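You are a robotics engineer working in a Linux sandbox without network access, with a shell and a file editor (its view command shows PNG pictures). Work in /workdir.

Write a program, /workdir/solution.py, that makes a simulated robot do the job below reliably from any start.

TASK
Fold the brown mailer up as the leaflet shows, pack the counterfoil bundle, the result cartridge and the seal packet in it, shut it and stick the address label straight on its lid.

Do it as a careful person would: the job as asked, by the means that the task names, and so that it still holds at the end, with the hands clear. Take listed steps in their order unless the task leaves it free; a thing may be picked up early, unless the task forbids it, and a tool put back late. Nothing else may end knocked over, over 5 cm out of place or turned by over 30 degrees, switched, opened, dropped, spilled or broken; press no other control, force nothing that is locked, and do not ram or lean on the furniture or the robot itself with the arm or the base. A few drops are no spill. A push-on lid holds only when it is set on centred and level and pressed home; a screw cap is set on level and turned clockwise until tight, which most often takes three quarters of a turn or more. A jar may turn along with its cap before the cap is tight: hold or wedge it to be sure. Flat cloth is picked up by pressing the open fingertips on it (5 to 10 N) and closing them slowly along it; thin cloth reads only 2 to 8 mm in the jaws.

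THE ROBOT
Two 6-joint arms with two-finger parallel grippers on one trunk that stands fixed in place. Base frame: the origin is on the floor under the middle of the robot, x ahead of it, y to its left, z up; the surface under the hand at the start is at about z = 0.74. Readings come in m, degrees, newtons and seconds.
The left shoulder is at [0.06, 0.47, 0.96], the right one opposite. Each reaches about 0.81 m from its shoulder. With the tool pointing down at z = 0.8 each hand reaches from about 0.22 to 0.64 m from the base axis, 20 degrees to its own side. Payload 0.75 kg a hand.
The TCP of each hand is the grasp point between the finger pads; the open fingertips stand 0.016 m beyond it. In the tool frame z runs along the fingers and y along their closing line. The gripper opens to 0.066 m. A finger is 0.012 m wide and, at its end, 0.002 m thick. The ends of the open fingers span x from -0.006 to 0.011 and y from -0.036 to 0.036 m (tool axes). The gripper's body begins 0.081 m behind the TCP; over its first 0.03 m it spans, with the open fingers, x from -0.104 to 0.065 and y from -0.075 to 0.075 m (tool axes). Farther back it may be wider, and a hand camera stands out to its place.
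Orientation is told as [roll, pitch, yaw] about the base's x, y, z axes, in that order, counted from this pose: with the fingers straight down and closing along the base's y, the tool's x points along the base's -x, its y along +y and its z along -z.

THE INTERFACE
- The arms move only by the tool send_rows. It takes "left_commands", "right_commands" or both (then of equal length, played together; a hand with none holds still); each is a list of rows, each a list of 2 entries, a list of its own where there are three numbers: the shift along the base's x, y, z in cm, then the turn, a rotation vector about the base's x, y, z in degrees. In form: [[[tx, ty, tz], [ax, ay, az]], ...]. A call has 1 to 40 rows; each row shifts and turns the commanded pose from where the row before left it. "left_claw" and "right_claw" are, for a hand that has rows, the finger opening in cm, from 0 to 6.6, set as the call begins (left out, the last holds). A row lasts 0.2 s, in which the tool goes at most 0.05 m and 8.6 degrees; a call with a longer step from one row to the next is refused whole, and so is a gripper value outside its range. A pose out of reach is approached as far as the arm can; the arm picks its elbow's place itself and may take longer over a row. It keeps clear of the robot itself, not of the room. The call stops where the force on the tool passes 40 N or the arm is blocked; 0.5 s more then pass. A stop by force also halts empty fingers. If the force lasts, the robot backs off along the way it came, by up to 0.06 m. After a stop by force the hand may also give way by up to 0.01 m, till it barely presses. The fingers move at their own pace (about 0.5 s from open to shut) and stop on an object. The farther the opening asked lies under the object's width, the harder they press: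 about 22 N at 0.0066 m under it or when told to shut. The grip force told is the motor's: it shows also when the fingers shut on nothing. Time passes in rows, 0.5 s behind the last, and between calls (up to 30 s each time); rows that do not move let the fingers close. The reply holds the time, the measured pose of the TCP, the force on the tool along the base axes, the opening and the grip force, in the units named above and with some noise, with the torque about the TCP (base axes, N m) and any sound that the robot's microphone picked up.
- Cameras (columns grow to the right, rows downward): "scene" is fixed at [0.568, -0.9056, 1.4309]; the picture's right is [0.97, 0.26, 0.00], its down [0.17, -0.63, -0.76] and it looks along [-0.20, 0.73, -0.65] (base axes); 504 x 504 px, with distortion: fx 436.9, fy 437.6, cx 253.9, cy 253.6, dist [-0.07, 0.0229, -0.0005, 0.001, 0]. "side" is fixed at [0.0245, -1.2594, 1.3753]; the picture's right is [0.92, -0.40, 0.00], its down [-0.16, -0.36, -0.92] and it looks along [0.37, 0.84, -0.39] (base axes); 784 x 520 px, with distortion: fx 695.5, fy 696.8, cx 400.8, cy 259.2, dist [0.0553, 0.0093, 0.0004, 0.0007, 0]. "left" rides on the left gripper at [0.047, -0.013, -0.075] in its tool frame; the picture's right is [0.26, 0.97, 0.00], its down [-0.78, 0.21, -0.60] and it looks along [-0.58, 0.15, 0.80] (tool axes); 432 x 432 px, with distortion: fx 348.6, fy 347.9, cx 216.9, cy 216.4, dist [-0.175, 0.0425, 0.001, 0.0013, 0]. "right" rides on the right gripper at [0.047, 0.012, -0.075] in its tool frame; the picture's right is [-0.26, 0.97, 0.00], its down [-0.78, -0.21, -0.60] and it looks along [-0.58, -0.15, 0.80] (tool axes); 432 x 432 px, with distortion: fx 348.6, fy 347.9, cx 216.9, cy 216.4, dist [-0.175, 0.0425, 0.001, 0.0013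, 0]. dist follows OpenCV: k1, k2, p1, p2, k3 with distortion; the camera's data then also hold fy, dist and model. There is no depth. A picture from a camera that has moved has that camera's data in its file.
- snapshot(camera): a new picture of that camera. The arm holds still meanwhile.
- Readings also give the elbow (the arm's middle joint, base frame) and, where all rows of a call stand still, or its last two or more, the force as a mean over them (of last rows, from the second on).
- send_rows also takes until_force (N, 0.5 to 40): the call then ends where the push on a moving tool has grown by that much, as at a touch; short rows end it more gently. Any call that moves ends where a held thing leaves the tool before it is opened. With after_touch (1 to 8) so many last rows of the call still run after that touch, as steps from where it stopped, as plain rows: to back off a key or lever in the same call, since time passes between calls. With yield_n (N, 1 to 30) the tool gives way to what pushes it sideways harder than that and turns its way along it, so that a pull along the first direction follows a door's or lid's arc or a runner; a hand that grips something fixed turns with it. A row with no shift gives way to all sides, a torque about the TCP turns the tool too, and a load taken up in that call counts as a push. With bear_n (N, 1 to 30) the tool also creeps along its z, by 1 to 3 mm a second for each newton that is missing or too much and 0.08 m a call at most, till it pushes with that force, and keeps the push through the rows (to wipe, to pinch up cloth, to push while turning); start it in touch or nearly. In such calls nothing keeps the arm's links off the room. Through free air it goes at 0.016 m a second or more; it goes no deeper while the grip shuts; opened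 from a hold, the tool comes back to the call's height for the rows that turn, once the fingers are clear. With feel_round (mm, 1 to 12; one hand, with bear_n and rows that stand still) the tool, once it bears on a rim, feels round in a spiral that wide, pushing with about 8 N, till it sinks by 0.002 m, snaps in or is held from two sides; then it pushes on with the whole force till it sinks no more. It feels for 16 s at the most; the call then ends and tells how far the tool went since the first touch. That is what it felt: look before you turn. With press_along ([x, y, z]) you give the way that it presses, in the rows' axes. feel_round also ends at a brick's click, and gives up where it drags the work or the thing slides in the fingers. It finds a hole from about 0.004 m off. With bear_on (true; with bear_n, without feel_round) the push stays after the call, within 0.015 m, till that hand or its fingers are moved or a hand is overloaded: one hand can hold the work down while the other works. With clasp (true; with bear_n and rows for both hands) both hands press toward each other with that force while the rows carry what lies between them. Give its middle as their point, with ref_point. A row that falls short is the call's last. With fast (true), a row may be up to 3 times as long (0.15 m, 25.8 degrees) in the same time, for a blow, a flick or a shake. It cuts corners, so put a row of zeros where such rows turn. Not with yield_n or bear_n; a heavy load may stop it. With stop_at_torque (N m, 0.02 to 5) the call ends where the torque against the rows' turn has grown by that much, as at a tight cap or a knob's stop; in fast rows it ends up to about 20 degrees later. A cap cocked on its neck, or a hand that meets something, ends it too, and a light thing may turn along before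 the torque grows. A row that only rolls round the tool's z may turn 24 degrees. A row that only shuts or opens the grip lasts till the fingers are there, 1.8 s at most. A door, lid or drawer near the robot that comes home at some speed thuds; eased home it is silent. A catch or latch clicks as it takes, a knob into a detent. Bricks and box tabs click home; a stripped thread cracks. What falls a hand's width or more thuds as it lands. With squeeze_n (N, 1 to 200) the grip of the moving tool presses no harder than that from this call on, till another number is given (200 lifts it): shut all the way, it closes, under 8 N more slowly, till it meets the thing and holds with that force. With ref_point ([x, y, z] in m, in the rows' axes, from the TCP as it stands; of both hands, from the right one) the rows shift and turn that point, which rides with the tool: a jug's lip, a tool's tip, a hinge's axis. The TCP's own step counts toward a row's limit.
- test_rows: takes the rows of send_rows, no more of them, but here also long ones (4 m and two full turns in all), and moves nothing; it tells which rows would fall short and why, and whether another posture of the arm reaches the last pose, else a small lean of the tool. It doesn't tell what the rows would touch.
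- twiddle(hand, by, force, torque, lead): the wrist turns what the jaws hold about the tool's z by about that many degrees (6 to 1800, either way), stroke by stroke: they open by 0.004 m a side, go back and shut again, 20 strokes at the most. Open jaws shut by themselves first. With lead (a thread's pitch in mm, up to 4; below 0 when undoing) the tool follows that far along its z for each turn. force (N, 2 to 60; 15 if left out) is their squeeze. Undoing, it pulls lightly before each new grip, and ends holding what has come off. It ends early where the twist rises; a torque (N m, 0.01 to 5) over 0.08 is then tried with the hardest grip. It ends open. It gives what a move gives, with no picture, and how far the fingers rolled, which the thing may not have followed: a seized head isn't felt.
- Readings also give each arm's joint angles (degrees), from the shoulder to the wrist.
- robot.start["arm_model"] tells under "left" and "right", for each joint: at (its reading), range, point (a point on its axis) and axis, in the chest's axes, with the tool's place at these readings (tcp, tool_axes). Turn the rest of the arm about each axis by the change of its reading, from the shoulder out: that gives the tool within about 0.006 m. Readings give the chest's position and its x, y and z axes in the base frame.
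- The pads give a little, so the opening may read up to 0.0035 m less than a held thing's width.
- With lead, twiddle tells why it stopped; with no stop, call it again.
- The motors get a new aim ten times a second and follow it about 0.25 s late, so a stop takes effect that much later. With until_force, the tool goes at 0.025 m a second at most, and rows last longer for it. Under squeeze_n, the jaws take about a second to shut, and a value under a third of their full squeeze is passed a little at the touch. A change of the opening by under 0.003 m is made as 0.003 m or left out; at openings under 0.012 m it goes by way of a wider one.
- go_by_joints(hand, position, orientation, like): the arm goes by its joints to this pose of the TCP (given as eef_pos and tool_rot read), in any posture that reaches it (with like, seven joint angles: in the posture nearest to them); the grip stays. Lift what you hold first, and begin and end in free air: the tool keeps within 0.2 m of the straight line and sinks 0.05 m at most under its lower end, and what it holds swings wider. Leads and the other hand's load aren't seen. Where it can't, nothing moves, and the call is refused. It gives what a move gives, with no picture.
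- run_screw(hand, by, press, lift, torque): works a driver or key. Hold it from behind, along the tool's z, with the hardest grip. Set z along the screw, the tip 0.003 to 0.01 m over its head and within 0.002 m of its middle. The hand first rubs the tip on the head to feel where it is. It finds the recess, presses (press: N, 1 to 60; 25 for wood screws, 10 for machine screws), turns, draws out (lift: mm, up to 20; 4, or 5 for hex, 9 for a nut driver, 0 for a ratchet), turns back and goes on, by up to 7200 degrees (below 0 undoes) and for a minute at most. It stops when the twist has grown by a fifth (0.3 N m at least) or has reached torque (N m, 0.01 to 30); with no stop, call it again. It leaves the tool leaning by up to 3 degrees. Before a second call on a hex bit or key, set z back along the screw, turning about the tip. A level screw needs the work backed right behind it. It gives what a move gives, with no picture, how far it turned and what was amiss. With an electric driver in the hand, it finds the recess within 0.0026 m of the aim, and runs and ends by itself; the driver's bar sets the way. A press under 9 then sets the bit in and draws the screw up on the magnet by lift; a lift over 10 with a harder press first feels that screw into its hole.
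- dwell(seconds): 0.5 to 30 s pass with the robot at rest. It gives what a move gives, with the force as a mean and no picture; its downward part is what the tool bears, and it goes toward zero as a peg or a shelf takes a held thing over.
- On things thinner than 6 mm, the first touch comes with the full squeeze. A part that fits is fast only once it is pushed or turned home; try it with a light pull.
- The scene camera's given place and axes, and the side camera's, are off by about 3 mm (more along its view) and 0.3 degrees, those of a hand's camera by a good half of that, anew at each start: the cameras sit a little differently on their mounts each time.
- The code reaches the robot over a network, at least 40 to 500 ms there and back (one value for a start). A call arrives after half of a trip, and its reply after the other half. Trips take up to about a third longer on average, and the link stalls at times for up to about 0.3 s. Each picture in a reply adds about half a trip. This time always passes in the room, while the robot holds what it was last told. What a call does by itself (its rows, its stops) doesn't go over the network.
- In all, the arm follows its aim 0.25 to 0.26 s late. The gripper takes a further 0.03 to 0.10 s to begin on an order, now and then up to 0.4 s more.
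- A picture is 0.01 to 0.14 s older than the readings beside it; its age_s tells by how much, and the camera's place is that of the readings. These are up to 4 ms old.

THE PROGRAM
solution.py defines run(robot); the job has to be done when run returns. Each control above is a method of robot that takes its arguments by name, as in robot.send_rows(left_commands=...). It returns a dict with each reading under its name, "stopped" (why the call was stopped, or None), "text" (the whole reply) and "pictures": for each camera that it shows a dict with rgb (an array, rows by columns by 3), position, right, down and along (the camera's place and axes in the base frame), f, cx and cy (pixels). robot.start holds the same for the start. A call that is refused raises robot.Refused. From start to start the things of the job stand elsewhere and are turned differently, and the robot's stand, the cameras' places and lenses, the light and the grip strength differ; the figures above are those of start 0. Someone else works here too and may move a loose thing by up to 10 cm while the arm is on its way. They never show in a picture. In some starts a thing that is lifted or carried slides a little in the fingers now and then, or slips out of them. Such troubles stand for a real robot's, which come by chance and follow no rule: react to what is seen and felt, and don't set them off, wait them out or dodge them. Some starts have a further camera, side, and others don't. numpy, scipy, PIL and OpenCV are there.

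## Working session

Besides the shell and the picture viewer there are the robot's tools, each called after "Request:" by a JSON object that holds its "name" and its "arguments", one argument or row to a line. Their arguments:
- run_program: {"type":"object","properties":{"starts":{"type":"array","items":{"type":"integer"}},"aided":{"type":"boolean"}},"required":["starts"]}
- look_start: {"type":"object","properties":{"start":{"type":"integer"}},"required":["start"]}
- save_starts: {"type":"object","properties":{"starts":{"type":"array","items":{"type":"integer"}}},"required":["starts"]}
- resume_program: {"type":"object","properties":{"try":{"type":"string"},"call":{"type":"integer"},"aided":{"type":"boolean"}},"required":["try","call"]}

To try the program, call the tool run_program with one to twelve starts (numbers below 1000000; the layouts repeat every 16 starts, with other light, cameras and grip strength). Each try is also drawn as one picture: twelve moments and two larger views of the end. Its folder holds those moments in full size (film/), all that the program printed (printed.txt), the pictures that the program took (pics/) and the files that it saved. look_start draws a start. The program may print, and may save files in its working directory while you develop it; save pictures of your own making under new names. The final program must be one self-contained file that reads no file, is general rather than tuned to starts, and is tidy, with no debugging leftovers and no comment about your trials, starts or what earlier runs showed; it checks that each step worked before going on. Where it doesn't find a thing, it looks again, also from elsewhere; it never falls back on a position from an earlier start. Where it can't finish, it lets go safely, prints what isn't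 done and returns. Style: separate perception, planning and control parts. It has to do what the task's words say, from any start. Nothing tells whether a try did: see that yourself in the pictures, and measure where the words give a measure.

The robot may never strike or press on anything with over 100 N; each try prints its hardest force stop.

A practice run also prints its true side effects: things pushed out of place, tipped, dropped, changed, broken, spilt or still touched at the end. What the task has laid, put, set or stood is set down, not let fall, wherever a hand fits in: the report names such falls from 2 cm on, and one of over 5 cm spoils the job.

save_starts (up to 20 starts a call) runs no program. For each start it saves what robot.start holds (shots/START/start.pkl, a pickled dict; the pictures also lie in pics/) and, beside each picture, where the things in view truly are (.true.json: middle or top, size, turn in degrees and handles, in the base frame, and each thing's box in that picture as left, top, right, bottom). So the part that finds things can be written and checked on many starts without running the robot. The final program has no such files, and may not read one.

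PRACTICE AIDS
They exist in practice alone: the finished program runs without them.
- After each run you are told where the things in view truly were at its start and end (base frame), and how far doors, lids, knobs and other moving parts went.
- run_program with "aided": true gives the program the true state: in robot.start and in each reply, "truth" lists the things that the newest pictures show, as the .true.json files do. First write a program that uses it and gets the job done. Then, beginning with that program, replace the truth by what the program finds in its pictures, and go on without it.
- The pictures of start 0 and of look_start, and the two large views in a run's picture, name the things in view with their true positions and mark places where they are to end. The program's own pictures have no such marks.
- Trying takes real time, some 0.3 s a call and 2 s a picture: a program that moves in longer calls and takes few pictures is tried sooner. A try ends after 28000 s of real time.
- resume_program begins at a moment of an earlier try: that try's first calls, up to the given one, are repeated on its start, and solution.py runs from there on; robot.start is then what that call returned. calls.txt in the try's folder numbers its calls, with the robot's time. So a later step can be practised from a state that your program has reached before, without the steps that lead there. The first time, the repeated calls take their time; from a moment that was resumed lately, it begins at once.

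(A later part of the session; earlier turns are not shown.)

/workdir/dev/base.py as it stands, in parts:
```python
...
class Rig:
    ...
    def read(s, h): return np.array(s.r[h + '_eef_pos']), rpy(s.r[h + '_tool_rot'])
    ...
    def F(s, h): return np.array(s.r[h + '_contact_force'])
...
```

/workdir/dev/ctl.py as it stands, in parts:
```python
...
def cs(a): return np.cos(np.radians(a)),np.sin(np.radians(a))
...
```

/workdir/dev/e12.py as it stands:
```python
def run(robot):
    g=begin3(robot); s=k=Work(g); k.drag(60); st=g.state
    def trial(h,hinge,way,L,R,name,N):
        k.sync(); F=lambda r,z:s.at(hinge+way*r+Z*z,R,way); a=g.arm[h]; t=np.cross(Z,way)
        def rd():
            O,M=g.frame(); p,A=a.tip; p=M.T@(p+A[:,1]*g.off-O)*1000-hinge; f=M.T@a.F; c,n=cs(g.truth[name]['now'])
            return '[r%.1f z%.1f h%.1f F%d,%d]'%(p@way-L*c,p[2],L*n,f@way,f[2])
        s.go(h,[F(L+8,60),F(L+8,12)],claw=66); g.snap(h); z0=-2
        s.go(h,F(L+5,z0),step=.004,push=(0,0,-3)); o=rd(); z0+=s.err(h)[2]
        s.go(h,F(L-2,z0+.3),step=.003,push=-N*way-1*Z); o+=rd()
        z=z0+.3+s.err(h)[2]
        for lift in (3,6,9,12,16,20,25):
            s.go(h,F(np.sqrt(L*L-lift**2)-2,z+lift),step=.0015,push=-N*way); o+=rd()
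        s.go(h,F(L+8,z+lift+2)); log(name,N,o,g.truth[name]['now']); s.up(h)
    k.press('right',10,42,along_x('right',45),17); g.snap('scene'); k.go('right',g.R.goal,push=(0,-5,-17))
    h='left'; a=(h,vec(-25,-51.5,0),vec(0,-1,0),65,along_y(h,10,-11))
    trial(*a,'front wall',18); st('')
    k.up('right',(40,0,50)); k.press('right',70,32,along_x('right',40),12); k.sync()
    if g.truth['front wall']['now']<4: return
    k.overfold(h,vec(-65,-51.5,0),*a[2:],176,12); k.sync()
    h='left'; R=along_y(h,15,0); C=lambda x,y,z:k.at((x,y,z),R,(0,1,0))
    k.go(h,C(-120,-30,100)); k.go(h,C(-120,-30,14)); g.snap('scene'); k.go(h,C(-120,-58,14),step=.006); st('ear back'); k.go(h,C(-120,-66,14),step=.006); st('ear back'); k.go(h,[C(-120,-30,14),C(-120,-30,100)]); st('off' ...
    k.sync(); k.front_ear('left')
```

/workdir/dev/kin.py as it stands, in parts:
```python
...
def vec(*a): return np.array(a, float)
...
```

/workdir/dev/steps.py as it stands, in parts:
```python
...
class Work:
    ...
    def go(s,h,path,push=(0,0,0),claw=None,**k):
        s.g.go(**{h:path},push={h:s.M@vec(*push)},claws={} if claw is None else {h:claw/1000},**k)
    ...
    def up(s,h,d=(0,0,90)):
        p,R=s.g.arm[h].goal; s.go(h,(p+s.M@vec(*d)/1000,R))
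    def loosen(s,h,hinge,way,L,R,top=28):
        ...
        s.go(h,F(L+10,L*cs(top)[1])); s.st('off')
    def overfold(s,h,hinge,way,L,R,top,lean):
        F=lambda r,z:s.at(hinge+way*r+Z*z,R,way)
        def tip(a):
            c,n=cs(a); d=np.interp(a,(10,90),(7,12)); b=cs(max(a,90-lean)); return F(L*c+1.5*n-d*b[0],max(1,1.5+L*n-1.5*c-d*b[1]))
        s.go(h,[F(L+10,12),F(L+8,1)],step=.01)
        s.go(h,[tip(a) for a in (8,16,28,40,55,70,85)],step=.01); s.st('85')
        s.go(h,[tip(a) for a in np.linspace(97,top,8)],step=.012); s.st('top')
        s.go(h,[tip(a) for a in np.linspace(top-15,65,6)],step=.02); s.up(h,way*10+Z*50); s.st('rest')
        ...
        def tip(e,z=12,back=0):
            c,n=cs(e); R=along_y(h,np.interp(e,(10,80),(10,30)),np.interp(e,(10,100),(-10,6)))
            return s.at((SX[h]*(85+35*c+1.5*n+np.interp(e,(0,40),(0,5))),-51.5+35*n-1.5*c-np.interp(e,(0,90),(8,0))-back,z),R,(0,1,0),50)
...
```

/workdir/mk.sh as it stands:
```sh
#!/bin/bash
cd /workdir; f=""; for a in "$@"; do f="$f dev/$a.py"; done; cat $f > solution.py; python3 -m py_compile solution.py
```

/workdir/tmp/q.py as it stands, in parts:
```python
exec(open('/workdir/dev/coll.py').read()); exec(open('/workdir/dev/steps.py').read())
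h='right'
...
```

Request:
{"name": "run_program", "arguments": {
  "starts": [3],
  "aided": true
}}

```text
start 3: the program ran to its end; ended at 42 s after 29 calls; force stops 0; side effects: returns box is still touched; picture: runs/023_start3/film.png
truly, at the start (base frame, m): brown mailer middle [0.337, -0.001, 0.741], turned -89.0 degrees; counterfoil bundle middle [0.413, 0.277, 0.748], turned 15.0 degrees; brown mailer inside top [0.341, -0.001, 0.743], turned -89.0 degrees; result cartridge middle [0.472, 0.382, 0.748], turned -10.0 degrees; seal packet middle [0.528, 0.241, 0.748], turned 38.0 degrees; address label middle [0.43, -0.353, 0.815], turned -99.0 degrees; brown mailer left inner wall middle [0.334, 0.191, 0.741], turned to -0.0 degrees (shut 90.0, open 0.0); brown mailer right front ear middle [0.255, -0.11, 0.741], turned to -0.0 degrees (shut 90.0, open 0.0); brown mailer front wall middle [0.253, -0.002, 0.741], turned to -0.0 degrees (shut 90.0, open 0.0); brown mailer right outer wall middle [0.338, -0.122, 0.741], turned to -0.0 degrees (shut 90.0, open 0.0); brown mailer left wall top middle [0.335, 0.156, 0.741], turned to -0.0 degrees (shut 90.0, open 0.0); brown mailer right wall top middle [0.338, -0.158, 0.741], turned to -0.0 degrees (shut 90.0, open 0.0); brown mailer right inner wall middle [0.339, -0.193, 0.741], turned to -0.0 degrees (shut 90.0, open 0.0); brown mailer right back ear middle [0.42, -0.108, 0.741], turned to 0.0 degrees (shut 90.0, open 0.0); brown mailer left outer wall middle [0.335, 0.12, 0.741], turned to -0.0 degrees (shut 90.0, open 0.0); brown mailer left back ear middle [0.418, 0.107, 0.741], turned to 0.0 degrees (shut 90.0, open 0.0)
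truly, at the end (base frame, m): brown mailer middle [0.383, -0.01, 0.742], turned -89.0 degrees; counterfoil bundle middle [0.413, 0.277, 0.748], turned 15.0 degrees; brown mailer inside top [0.387, -0.01, 0.743], turned -89.0 degrees; result cartridge middle [0.472, 0.382, 0.748], turned -10.0 degrees; seal packet middle [0.528, 0.241, 0.748], turned 38.0 degrees; address label middle [0.43, -0.353, 0.815], turned -99.0 degrees; brown mailer right back ear middle [0.467, -0.116, 0.742], turned to 0.0 degrees (shut 90.0, open 0.0); brown mailer right outer wall middle [0.384, -0.131, 0.742], turned to 0.0 degrees (shut 90.0, open 0.0); brown mailer back wall middle [0.467, -0.009, 0.742], turned to 0.0 degrees (shut 90.0, open 0.0); brown mailer right wall top middle [0.385, -0.167, 0.742], turned to 0.1 degrees (shut 90.0, open 0.0); brown mailer right lid wing middle [0.55, -0.109, 0.742], turned to 0.0 degrees (shut 90.0, open 0.0); brown mailer right inner wall middle [0.385, -0.202, 0.742], turned to 0.0 degrees (shut 90.0, open 0.0); brown mailer right front ear middle [0.302, -0.118, 0.743], turned to 0.0 degrees (shut 90.0, open 0.0); brown mailer lid middle [0.549, -0.008, 0.742], turned to -0.0 degrees (shut 90.0, open 0.0); brown mailer front wall middle [0.299, -0.011, 0.744], turned to 3.7 degrees (shut 90.0, open 0.0); brown mailer left front ear middle [0.299, 0.097, 0.743], turned to 0.0 degrees (shut 90.0, open 0.0)
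truly, parts that move: brown mailer left inner wall turns from 90 (shut) to 0 (open) degrees: -0 at the start, -0 to -0 on the way, 0 at the end; brown mailer right front ear turns from 90 (shut) to 0 (open) degrees: -0 at the start, -0 to -0 on the way, 0 at the end; brown mailer front wall turns from 90 (shut) to 0 (open) degrees: -0 at the start, -0 to 20.1 on the way, 3.7 at the end; brown mailer right outer wall turns from 90 (shut) to 0 (open) degrees: -0 at the start, -0 to -0 on the way, 0 at the end; brown mailer left wall top turns from 90 (shut) to 0 (open) degrees: -0 at the start, -0 to 0.1 on the way, 0.1 at the end; brown mailer right wall top turns from 90 (shut) to 0 (open) degrees: -0 at the start, -0 to 0.1 on the way, 0.1 at the end; brown mailer right inner wall turns from 90 (shut) to 0 (open) degrees: -0 at the start, -0 to -0 on the way, 0 at the end; brown mailer right back ear turns from 90 (shut) to 0 (open) degrees: 0 at the start, 0 to 0 on the way, 0 at the end
```

```bash
cd /workdir && ./lg
```

```text
front wall 18 [r7.9 z-0.4 h0.0 F6,14][r-2.0 z0.1 h0.0 F13,2][r-2.1 z2.2 h2.4 F9,-5][r-1.8 z4.5 h4.8 F8,-6][r-2.2 z7.3 h7.2 F9,-5][r-2.0 z9.5 h9.0 F9,-6][r-2.4 z13.7 h12.6 F8,-5][r-1.2 z18.5 h16.7 F8,-6][r-1.6 z24.4 h22.3 F9,-5] 3.7
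25  |L -22,-129,116 e1,-1,-1 F1,1,-2 w66 | fw=4 box=393,0,741,-90
```

```bash
cd /workdir && python3 - <<'E'
s=open('dev/steps.py').read()
s=s.replace("p,R=s.g.arm[h].goal; s.go(h,(p+s.M@vec(*d)/1000,R))","p,R=s.g.arm[h].goal; s.go(h,[(p+Z*.002,R),(p+Z*.012,R),(p+s.M@vec(*d)/1000,R)])")
s=s.replace("s.go(h,[tip(a) for a in (8,16,28,40,55,70,85)],step=.01); s.st('85')","""for b in ((4,10,18),(28,40),(55,70),(85,)): s.go(h,[tip(a) for a in b],step=.005,push=-way*N*cs(b[-1])[0]); s.st(b[-1])""").replace("top,lean):","top,lean,N=3):").replace("F(L+8,1)]","F(L+8,0)]").replace("max(1,1.5+L*n","max(0,1.5+L*n")
open('dev/steps.py','w').write(s)
s=open('dev/e12.py').read()
s=s.replace("<4: return","<-4: return").replace("176,12)","176,12,12)")
open('dev/e12.py','w').write(s)
E
./mk.sh kin ctl steps e12; python3 dev/mock.py 2>&1 | tail -2
```

```text
mock ok 51 calls 86 s
```

Request:
{"name": "run_program", "arguments": {
  "starts": [3],
  "aided": true
}}

```text
start 3: the program ran to its end; ended at 76 s after 51 calls; force stops 0; side effects: returns box is still touched; picture: runs/024_start3/film.png
truly, at the start (base frame, m): brown mailer middle [0.337, -0.001, 0.741], turned -89.0 degrees; counterfoil bundle middle [0.413, 0.277, 0.748], turned 15.0 degrees; brown mailer inside top [0.341, -0.001, 0.743], turned -89.0 degrees; result cartridge middle [0.472, 0.382, 0.748], turned -10.0 degrees; seal packet middle [0.528, 0.241, 0.748], turned 38.0 degrees; address label middle [0.43, -0.353, 0.815], turned -99.0 degrees; brown mailer left inner wall middle [0.334, 0.191, 0.741], turned to -0.0 degrees (shut 90.0, open 0.0); brown mailer right front ear middle [0.255, -0.11, 0.741], turned to -0.0 degrees (shut 90.0, open 0.0); brown mailer front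 wall middle [0.253, -0.002, 0.741], turned to -0.0 degrees (shut 90.0, open 0.0); brown mailer right outer wall middle [0.338, -0.122, 0.741], turned to -0.0 degrees (shut 90.0, open 0.0); brown mailer left wall top middle [0.335, 0.156, 0.741], turned to -0.0 degrees (shut 90.0, open 0.0); brown mailer right wall top middle [0.338, -0.158, 0.741], turned to -0.0 degrees (shut 90.0, open 0.0); brown mailer right inner wall middle [0.339, -0.193, 0.741], turned to -0.0 degrees (shut 90.0, open 0.0); brown mailer right back ear middle [0.42, -0.108, 0.741], turned to 0.0 degrees (shut 90.0, open 0.0); brown mailer left outer wall middle [0.335, 0.12, 0.741], turned to -0.0 degrees (shut 90.0, open 0.0); brown mailer left back ear middle [0.418, 0.107, 0.741], turned to 0.0 degrees (shut 90.0, open 0.0)
truly, at the end (base frame, m): brown mailer middle [0.389, -0.06, 0.741], turned -87.0 degrees; counterfoil bundle middle [0.413, 0.277, 0.748], turned 15.0 degrees; brown mailer inside top [0.393, -0.06, 0.743], turned -87.0 degrees; result cartridge middle [0.472, 0.382, 0.748], turned -10.0 degrees; seal packet middle [0.528, 0.241, 0.748], turned 38.0 degrees; address label middle [0.43, -0.353, 0.815], turned -99.0 degrees; brown mailer back wall middle [0.473, -0.056, 0.741], turned to -0.0 degrees (shut 90.0, open 0.0); brown mailer left front ear middle [0.321, 0.044, 0.77], turned to -7.2 degrees (shut 90.0, open 0.0); brown mailer right back ear middle [0.476, -0.164, 0.742], turned to 0.2 degrees (shut 90.0, open 0.0); brown mailer right outer wall middle [0.394, -0.181, 0.742], turned to 0.1 degrees (shut 90.0, open 0.0); brown mailer front wall middle [0.328, -0.063, 0.772], turned to 73.6 degrees (shut 90.0, open 0.0); brown mailer left outer wall middle [0.383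, 0.061, 0.742], turned to 0.1 degrees (shut 90.0, open 0.0); brown mailer left wall top middle [0.381, 0.097, 0.742], turned to 1.0 degrees (shut 90.0, open 0.0); brown mailer lid middle [0.555, -0.052, 0.742], turned to 0.1 degrees (shut 90.0, open 0.0); brown mailer left inner wall middle [0.38, 0.132, 0.743], turned to 1.1 degrees (shut 90.0, open 0.0); brown mailer right front ear middle [0.331, -0.17, 0.77], turned to -7.3 degrees (shut 90.0, open 0.0)
truly, parts that move: brown mailer left inner wall turns from 90 (shut) to 0 (open) degrees: -0 at the start, -0 to 1.1 on the way, 1.1 at the end; brown mailer right front ear turns from 90 (shut) to 0 (open) degrees: -0 at the start, -20 to -0 on the way, -7.3 at the end; brown mailer front wall turns from 90 (shut) to 0 (open) degrees: -0 at the start, -0 to 145.5 on the way, 73.6 at the end; brown mailer right outer wall turns from 90 (shut) to 0 (open) degrees: -0 at the start, -2.9 to 0.8 on the way, 0.1 at the end; brown mailer left wall top turns from 90 (shut) to 0 (open) degrees: -0 at the start, -0 to 1 on the way, 1 at the end; brown mailer right wall top turns from 90 (shut) to 0 (open) degrees: -0 at the start, -0 to 0.6 on the way, 0.6 at the end; brown mailer right inner wall turns from 90 (shut) to 0 (open) degrees: -0 at the start, -0 to -0 on the way, 0 at the end; brown mailer right back ear turns from 90 (shut) to 0 (open) degrees: 0 at the start, -3.2 to 0.2 on the way, 0.2 at the end
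```

```bash
cd /workdir && ./lg
```

```text
front wall 18 [r7.2 z-0.4 h0.0 F5,14][r-2.3 z0.2 h-0.0 F13,3][r-2.2 z2.9 h2.7 F8,-5][r-2.3 z5.4 h5.6 F8,-4][r-2.2 z7.3 h7.4 F8,-6][r-2.4 z10.8 h9.3 F8,-6][r-1.1 z14.1 h12.7 F9,-5][r-1.4 z18.3 h16.4 F8,-5][r-1.8 z24.5 h22.2 F9,-5] 3.4
25  |L -23,-131,118 e-1,-3,0 F1,1,-2 w66 | fw=3 box=393,0,741,-90
31 18 |L -67,-113,11 e-2,0,-2 F-2,-6,-5 w66 | fw=10 lbe=1 lfe=1 lwt=1 rwt=1 box=383,-57,742,-88
32 40 |L -67,-110,29 e-1,-7,-5 F-2,-7,-5 w66 | bw=4 fw=18 low=1 row=1 box=385,-57,745,-88 tilt=4
33 70 |L -65,-93,49 e3,-13,-3 F-6,-8,2 w66 | bw=0 fw=50 box=389,-59,742,-88 tilt=0
34 85 |L -62,-78,54 e5,-14,-1 F-8,-8,1 w66 | fw=65 box=389,-59,741,-88
35 top |L -60,-16,26 e9,-10,19 F-19,-16,28 w66 | fw=146 lfe=-20 low=0 rfe=-20 row=0 box=389,-60,741,-88
37 rest |L -68,-96,98 e0,-1,-2 F1,1,-4 w66 | fw=74 lfe=-11 rfe=-11
41 ear back |L -121,-58,14 e-1,0,0 F6,4,-3 w66 | liw=1
42 ear back |L -122,-64,14 e-2,2,0 F5,5,-3 w66 | fw=68 lfe=-15 box=389,-60,742,-88
43 off |L -123,-30,99 e-3,0,-1 F1,0,-3 w66 | lfe=-11 box=389,-60,741,-88
44 by ear |L -121,-65,14 e1,2,1 F-1,1,7 w51 | fw=48 lfe=-7 box=389,-60,742,-87
45 ear 45 |L -118,-29,12 e-1,1,0 F1,-1,2 w50 | fw=58 box=389,-60,741,-87
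46 ear 90 |L -93,-16,10 e-1,-2,-2 F-4,-3,2 w50 | fw=78 lfe=-6
47 ear 135 |L -68,-25,11 e-1,0,-1 F-4,-3,2 w50 | fw=74 lfe=-7 rfe=-7
48 ear 175 |L -56,-47,11 e0,-1,-1 F6,5,-4 w50 | 
51 rest |L -118,-21,90 e-1,0,-2 F2,0,-4 w50 | 
```

```bash
cd /workdir; ls; ls dev tmp | head -100
```

```text
# NOTES (working notes, not part of the solution)
Leaflet: 1 flat; 2 front+back walls up; 3 ears in; 4 outer side walls up; 5 inner walls rolled in (tabs click); 6 lid wings + tuck flap folded; 7 lid shut (wings+flap INSIDE); 8 label on lid, long side (75) across the lid depth, ~22 mm right of middle.
Mailer frame (truth yaw = direction of +x "right"; +y towards lid): base +-.088 x +-.0515; ears hinge x=+-.085; outer wall .088-.153; top .153-.160; inner .160-.2236;
back wall y .0515-.1165; lid .1165-.2163 (+-.077); tuck .2163-.274. card ~3mm. table z=.74
Items: bundle(pink) 85x45x16, cartridge(blue) 68x44x17, packet(green) 75x36x16; label 55x75 at z=.815 on feeder (120x118x75), overhanging to the robot side.
shots/0..15 = save_starts of all 16 layouts (all layouts now count as "shown"). start 13 has mailer yaw +43, others -120..-39. start 3, 15 are near (0.335,0,-90).
API: snapshot reply has only pictures/truth (no readings); send_rows reply has no pictures. run_program reply prints tail of stdout -> log to file instead.
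__pycache__
dev
lg
mk.sh
pics
runs
shots
solution.py
start0
tmp
dev:
base.py
box.py
coll.py
ctl.py
e1.py
e10.py
e11.py
e12.py
e2.py
e3.py
e4.py
e5.py
e6.py
e7.py
e8.py
e9.py
flatfit.py
kin.py
mock.py
steps.py
view.py

tmp:
a.png
b.png
cal5.pkl
fing.py
geo.py
jfit.py
kp.py
kp2.py
lay.py
mock
mont.py
q.py
rect.py
scene0.png
scene1.png
scene2.png
scene3.png
```

```bash
cd /workdir; cat dev/kin.py dev/ctl.py dev/steps.py; cat mk.sh lg
```

```text
import numpy as np, cv2, pickle
from scipy.spatial.transform import Rotation as Rot
np.set_printoptions(precision=4, suppress=True, linewidth=200)
R0 = np.diag([-1., 1., -1.])
SIDE = {'left': 1, 'right': -1}
def vec(*a): return np.array(a, float)
def unit(v):
    v = np.asarray(v, float); return v / np.linalg.norm(v)
def rot(axis, deg): return Rot.from_rotvec(unit(axis) * np.radians(deg)).as_matrix()
def rx(d): return rot((1, 0, 0), d)
def ry(d): return rot((0, 1, 0), d)
def rz(d): return rot((0, 0, 1), d)
def rv(R): return np.degrees(Rot.from_matrix(R).as_rotvec())
def from_rv(v): return Rot.from_rotvec(np.radians(v)).as_matrix()
def rpy(a): return Rot.from_euler('xyz', a, degrees=True).as_matrix() @ R0
def tool(z, y=None, x=None):
    z = unit(z)
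    if y is not None:
        y = unit(y - z * np.dot(y, z)); x = np.cross(y, z)
    else:
        x = unit(x - z * np.dot(x, z)); y = np.cross(z, x)
    return np.column_stack([x, y, z])
UP = np.hypot(.05955, .3); UA = np.degrees(np.arctan2(.05955, .3)); FORE = .3; HANDL = .1997
def fk(h, q, full=False):
    """q: six readings (deg)"""
    s = -SIDE[h]
    p = vec(.06, .47 * SIDE[h], .96); R = rz(s * q[0]); P = [p]; A = [vec(0, 0, s), R[:, 1]]; P.append(p)
    R = R @ ry(q[1]); p = p + R @ vec(.05955, 0, .3); P.append(p); A.append(R[:, 1])
    R = R @ ry(q[2] - 90); p = p + R @ vec(.3, 0, 0); P.append(p); A.append(s * R[:, 0])
    R = R @ rx(s * q[3]); P.append(p); A.append(R[:, 1])
    R = R @ ry(q[4]); P.append(p); A.append(s * R[:, 0])
    R = R @ rx(s * q[5]); p = p + R @ vec(HANDL, 0, 0)
    R = R @ ry(90)
    return (p, R, np.array(P), np.array(A)) if full else (p, R)
def ik(h, p, R):
    s = -SIDE[h]
    w = p - R[:, 2] * HANDL - vec(.06, .47 * SIDE[h], .96)
    a = np.degrees(np.arctan2(w[1], w[0])); r = np.hypot(w[0], w[1]); d = np.linalg.norm(w)
    if d > UP + FORE: return None
    g = np.degrees(np.arccos((UP**2 + d * d - FORE**2) / (2 * UP * d))); e = np.degrees(np.arccos((UP**2 + FORE**2 - d * d) / (2 * UP * FORE)))
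    q1 = np.degrees(np.arctan2(r, w[2])) - g - UA; q2 = 180 - e + UA
    M = (rz(a) @ ry(q1 + q2 - 90)).T @ R @ ry(-90)
    q4 = np.degrees(np.arccos(np.clip(M[0, 0], -1, 1))); q3 = np.degrees(np.arctan2(M[1, 0], -M[2, 0])); q5 = np.degrees(np.arctan2(M[0, 1], M[0, 2]))
    return vec(s * a, q1, q2, s * q3, q4, s * q5)
def proj_cam(p, d):
    x = d[..., 0] / d[..., 2]; y = d[..., 1] / d[..., 2]; k1, k2, p1, p2, k3 = p['dist']; r = x * x + y * y; g = 1 + k1 * r + k2 * r * r + k3 * r**3
    return np.stack([p['f'] * (x * g + 2 * p1 * x * y + p2 * (r + 2 * x * x)) + p['cx'], p['fy'] * (y * g + p1 * (r + 2 * y * y) + 2 * p2 * x * y) + p['cy']], -1)
def cam_pose(p): return np.array(p['position'], float), np.column_stack([p['right'], p['down'], p['along']])
def proj(p, P):
    c, R = cam_pose(p); return proj_cam(p, (P - c) @ R)

def jac(h,q,at=None):
    p,R,P,A=fk(h,q,True)
    if at is not None: p=p+R@at
    return np.vstack([np.cross(A,p-P).T,A.T])
TIP = vec(.004, 0, .016)
STIFF = vec(150, 275, 227, 60, 116, 60)
def log(*a):
    with open('log.txt', 'a') as f: print(*a, file=f)
class Unreachable(Exception): pass
class Arm:
    def __init__(s, h):
        s.h = h; s.dq = np.zeros(6); s.dz = 0.; s.lead = np.zeros(6); s.push = np.zeros(3); s.trim = np.zeros(6)
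    def update(s, r):
        s.read = np.array(r[s.h + '_eef_pos']), rpy(r[s.h + '_tool_rot'])
        q = ik(s.h, *s.read); s.q = q if q is not None else np.delete(r[s.h + '_joint angles'], 2)
        s.F = np.array(r.get(s.h + '_mean force', r[s.h + '_contact_force'])); s.width = r[s.h + '_grip_width']
    def tip_of(s, q):
        p, R = fk(s.h, q + s.dq); return p + R @ (TIP + [0, 0, s.dz]), R
    @property
    def tip(s): return s.tip_of(s.q)
    def solve(s, pose):
        q = ik(s.h, pose[0] - pose[1] @ (TIP + [0, 0, s.dz]), pose[1])
        if q is None or abs(q[5]) > 172 or q[4] < 8: raise Unreachable(str((s.h, pose, q)))
        return q - s.dq
    def spin(s, a, b):
        d = rv((from_rv(swing(a[1], b[1])) @ a[1]).T @ b[1])[2]; want = -SIDE[s.h] * (s.solve(b)[5] - s.goal_q[5])
        return d + 360 * np.round((want - d) / 360)
    def radius(s, q): return UP * np.sin(np.radians(q[1] + UA)) + FORE * np.sin(np.radians(q[1] + q[2]))
    def sag(s, q): return vec(0, 2.65 * s.radius(q), .2, 0, .1, 0)
    def band(s, q): return vec(.15, .77 + 1.6 * (s.radius(q) - .4), .39, .27, .2, .15)
    def aim(s, q, push):
        s.lead = np.clip(s.lead + (q - s.goal_q) / .1, -1, 1); s.goal_q = q; s.push = push
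        load = np.degrees(jac(s.h, q, TIP)[:3].T @ push / STIFF)
        lead = np.clip(s.lead + load / .15, -1, 1) if s.stick else s.lead
        p, R = fk(s.h, q - s.sag(q) + s.band(q) * lead + load + s.trim)
        a = np.round((p - s.cmd[0]) * 100, 2); b = np.round(rv(R @ s.cmd[1].T), 1)
        s.cmd = s.cmd[0] + a / 100, from_rv(b) @ s.cmd[1]
        return [a.tolist(), b.tolist()]
    stick = False
    def resync(s):
        s.cmd = fk(s.h, s.q - s.sag(s.q)); s.goal = s.tip; s.goal_q = s.q; s.lead = np.zeros(6); s.push = np.zeros(3); s.trim = np.zeros(6)
def swing(A, B):
    n = np.cross(A[:, 2], B[:, 2]); k = np.linalg.norm(n)
    return n / max(k, 1e-12) * np.degrees(np.arctan2(k, A[:, 2] @ B[:, 2]))
def blend(a, b, t, spin): return a[0] + (b[0] - a[0]) * t, from_rv(swing(a[1], b[1]) * t) @ a[1] @ rz(spin * t)
class Rig:
    def __init__(s, robot):
        s.robot = robot; s.off = 0; s.moved = []; s.seen = {}; s.n = 0; s.truth = {}; s.arm = {h: Arm(h) for h in SIDE}; s.L = s.arm['left']; s.R = s.arm['right']; s.take(robot.start); s.n = 0
        for a in s.arm.values(): a.resync()
    def take(s, r):
        s.n += 1
        for t in r.get('truth', []): s.truth[t['name'].replace('brown mailer ', '')] = t
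        s.fresh = {t['name'].replace('brown mailer ', '') for t in r.get('truth', [])}
        if 'time' in r:
            s.r = r
            for a in s.arm.values(): a.update(r)
            extra = [l for l in r['text'].split('\n') if not l.startswith(('time', 'left_', 'right_', 'chest', 'left joints', 'right joints', 'stops so'))]
            if extra: log('   !!', s.n, extra)
    def anchor(s, h):
        a = s.arm[h]; p, R = fk(h, a.q - a.sag(a.q)); p = p.round(4); e = Rot.from_matrix(R @ R0).as_euler('xyz', degrees=True).round(1)
        s.take(s.robot.go_by_joints(hand=h, position=p.tolist(), orientation=e.tolist())); a.resync(); a.cmd = p, rpy(e)
    def go(s, left=None, right=None, step=.03, turn=5.5, claws={}, push={}, hold=0, **k):
        paths = {h: (v if isinstance(v, list) else [v]) for h, v in (('left', left), ('right', right)) if v is not None}
        for h in claws: paths.setdefault(h, [s.arm[h].goal])
        rows = {h: [] for h in paths}; s.moved = list(paths)
        for i in range(max(len(v) for v in paths.values())):
            seg = {h: (s.arm[h].goal, v[min(i, len(v) - 1)]) for h, v in paths.items()}
            spin = {h: s.arm[h].spin(a, b) for h, (a, b) in seg.items()}
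            n = int(max(1, *[np.ceil(max(np.linalg.norm(a[0] - b[0]) / step, np.hypot(np.linalg.norm(swing(a[1], b[1])), spin[h]) / turn) - 1e-6) for h, (a, b) in seg.items()]))
            n = int(max(n, *[np.ceil(np.linalg.norm(s.arm[h].push - push.get(h, (0, 0, 0))) / 4) for h in seg]))
            for h, (a, b) in seg.items():
                arm = s.arm[h]; f0 = arm.push; f1 = np.array(push.get(h, f0 if h in claws and left is None and right is None else (0, 0, 0)), float)
                for t in np.arange(1, n + 1) / n:
                    arm.trim = arm.trim * np.exp(-np.linalg.norm(a[0] - b[0]) / n / .05)
                    rows[h].append(arm.aim(arm.solve(blend(a, b, t, spin[h])), f0 + (f1 - f0) * t))
                arm.goal = b
        for h in rows: rows[h] += [[[0, 0, 0], [0, 0, 0]]] * hold
        for i in range(0, len(next(iter(rows.values()))), 40):
            a = {h + '_commands': v[i:i + 40] for h, v in rows.items()}
            a.update({h + '_claw': v * 100 for h, v in claws.items()})
            s.take(s.robot.send_rows(**a, **k))
            if s.r['stopped']:
                for a in s.arm.values(): a.resync()
                s.state('stopped'); s.snap('scene'); raise RuntimeError(s.r['stopped'])
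        return True
    def snap(s, cam, tag=''):
        r = s.robot.snapshot(camera=cam); s.take(r); p = dict(r['pictures'][cam])
        p.update(cam=cam, tag=tag, n=s.n, r={k: v for k, v in s.r.items() if k not in ('pictures', 'truth', 'arm_model')}, truth=dict(s.truth), fresh=s.fresh, dq={h: a.dq for h, a in s.arm.items()})
        pickle.dump(p, open('shot%03d.pkl' % s.n, 'wb'))
        return p
    def frame(s):
        m = s.truth['brown mailer']; return vec(*m['centre'][:2], .74), rz(m['yaw'])
    def state(s, tag, off={}):
        O, M = s.frame(); o = '%d %s' % (s.n, tag); I = lambda v: ','.join('%d' % round(x) for x in v)
        for h, a in s.arm.items():
            p, R = a.tip
            if h not in s.moved: continue
            o += ' |%s %s e%s F%s w%.0f' % (h[0].upper(), I(M.T @ (p + R[:, 1] * off.get(h, s.off) - O) * 1000), I(M.T @ (p - a.goal[0]) * 1000), I(M.T @ a.F), a.width * 1000)
        m = s.truth['brown mailer']
        now = {''.join(w[0] for w in n.split()): round(t['now']) for n, t in sorted(s.truth.items()) if 'now' in t and n in s.fresh}
        now.update(box=I(np.array(m['centre']) * 1000) + ',%d' % m['yaw'], tilt=m['tilt'])
        log(o, '|', ' '.join('%s=%s' % kv for kv in now.items() if s.seen.get(kv[0], 0) != kv[1])); s.seen.update(now)

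def cs(a): return np.cos(np.radians(a)),np.sin(np.radians(a))
def begin3(robot):
    g=Rig(robot); g.L.dq=vec(0.19,-0.84,0.7,0.63,-1.2,1.48); g.R.dq=vec(1.16,0.68,-0.63,-3.88,0.93,-0.57); g.L.dz=.0045
    for h in SIDE: g.anchor(h)
    return g
def frame(g):
    O,M=g.frame()
    return (lambda x,y,z:O+M@vec(x,y,z)/1000),M
SX={'right':1,'left':-1}; OTHER={'right':'left','left':'right'}
def along_y(h,t,r=0): return rx(-r)@ry(SX[h]*t)@tool(vec(0,0,-1),x=vec(SX[h],0,0))
def along_x(h,t,r=0,cam=-1): return rx(-r)@ry(SX[h]*t)@tool(vec(0,0,-1),x=vec(0,cam,0))
Z=vec(0,0,1)
class Work:
    def __init__(s,g): s.g=g; s.sync(); s.st=g.state
    def sync(s): s.O,s.M=s.g.frame()
    def at(s,p,R,side=None,w=66):
        p=vec(*p); s.g.off=0
        if side is not None: s.g.off=np.sign(R[:,1]@side)*w/2000; p=p-R[:,1]*s.g.off*1000
        return s.O+s.M@p/1000,s.M@R
    def err(s,h): a=s.g.arm[h]; return s.M.T@(a.tip[0]-a.goal[0])*1000
    def go(s,h,path,push=(0,0,0),claw=None,**k):
        s.g.go(**{h:path},push={h:s.M@vec(*push)},claws={} if claw is None else {h:claw/1000},**k)
    def drag(s,dy):
        g=s.g; B=lambda y,z:{h:s.at((100*SX[h],y,z),along_x(h,22)) for h in SIDE}; P={h:(0,0,-5) for h in SIDE}
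        g.go(**B(0,50),claws={'left':0,'right':0},turn=8); g.go(**B(0,12),step=.015); g.go(**B(0,3),step=.004,push=P)
        g.go(**B(dy,3),push=P,step=.008); g.go(**B(dy,90)); s.sync()
    def press(s,h,x,y,R,f=12):
        s.go(h,s.at((x,y,90),R),claw=0); s.go(h,s.at((x,y,12),R),step=.015); s.go(h,s.at((x,y,3),R),step=.003,push=(0,0,-f))
    def up(s,h,d=(0,0,90)):
        p,R=s.g.arm[h].goal; s.go(h,[(p+Z*.002,R),(p+Z*.012,R),(p+s.M@vec(*d)/1000,R)])
    def loosen(s,h,hinge,way,L,R,top=28):
        F=lambda r,z:s.at(hinge+way*r+Z*z,R,way)
        s.go(h,[F(L+8,90),F(L+8,12)],claw=66); s.go(h,F(L+7,-1),step=.005,push=(0,0,-2)); s.st('down')
        s.go(h,F(L-3,-1),step=.003,push=-6*way-2*Z); s.st('in')
        e=s.err(h); r=L-3+e@way; z=-1+e[2]
        s.go(h,[F(r*cs(a)[0],z+L*cs(a)[1]) for a in np.linspace(0,top,6)[1:]],step=.02,push=-6*way); s.st('lift')
        s.go(h,F(L+10,L*cs(top)[1])); s.st('off')
    def overfold(s,h,hinge,way,L,R,top,lean,N=3):
        F=lambda r,z:s.at(hinge+way*r+Z*z,R,way)
        def tip(a):
            c,n=cs(a); d=np.interp(a,(10,90),(7,12)); b=cs(max(a,90-lean)); return F(L*c+1.5*n-d*b[0],max(0,1.5+L*n-1.5*c-d*b[1]))
        s.go(h,[F(L+10,12),F(L+8,0)],step=.01)
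        for b in ((4,10,18),(28,40),(55,70),(85,)): s.go(h,[tip(a) for a in b],step=.005,push=-way*N*cs(b[-1])[0]); s.st(b[-1])
        s.go(h,[tip(a) for a in np.linspace(97,top,8)],step=.012); s.st('top')
        s.go(h,[tip(a) for a in np.linspace(top-15,65,6)],step=.02); s.up(h,way*10+Z*50); s.st('rest')
    def front_wall(s,h):
        a=(h,vec(65*SX[h],-51.5,0),vec(0,-1,0),65,along_y(h,10,-11))
        s.loosen(*a); s.overfold(*a,176,12)
    def back_ear(s,h):
        a=(h,vec(85*SX[h],76,0),vec(SX[h],0,0),48)
        s.loosen(*a,along_x(h,12)); s.overfold(*a,along_x(h,25),176,25)
    def front_ear(s,h):
        def tip(e,z=12,back=0):
            c,n=cs(e); R=along_y(h,np.interp(e,(10,80),(10,30)),np.interp(e,(10,100),(-10,6)))
            return s.at((SX[h]*(85+35*c+1.5*n+np.interp(e,(0,40),(0,5))),-51.5+35*n-1.5*c-np.interp(e,(0,90),(8,0))-back,z),R,(0,1,0),50)
        s.go(h,[tip(0,90,8),tip(0,12,8)],claw=50,step=.02); s.st('by ear')
        for a,b in ((0,45),(60,90),(105,135),(150,175)):
            s.go(h,[tip(e) for e in np.linspace(a,b,3)],step=.012); s.st('ear %d'%b)
        s.g.snap('scene')
        s.go(h,[tip(e) for e in np.linspace(160,65,6)],step=.02); s.up(h,(10*SX[h],0,80)); s.st('rest')
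#!/bin/bash
cd /workdir; f=""; for a in "$@"; do f="$f dev/$a.py"; done; cat $f > solution.py; python3 -m py_compile solution.py
cat $(ls -d /workdir/runs/* | tail -1)/log.txt
```

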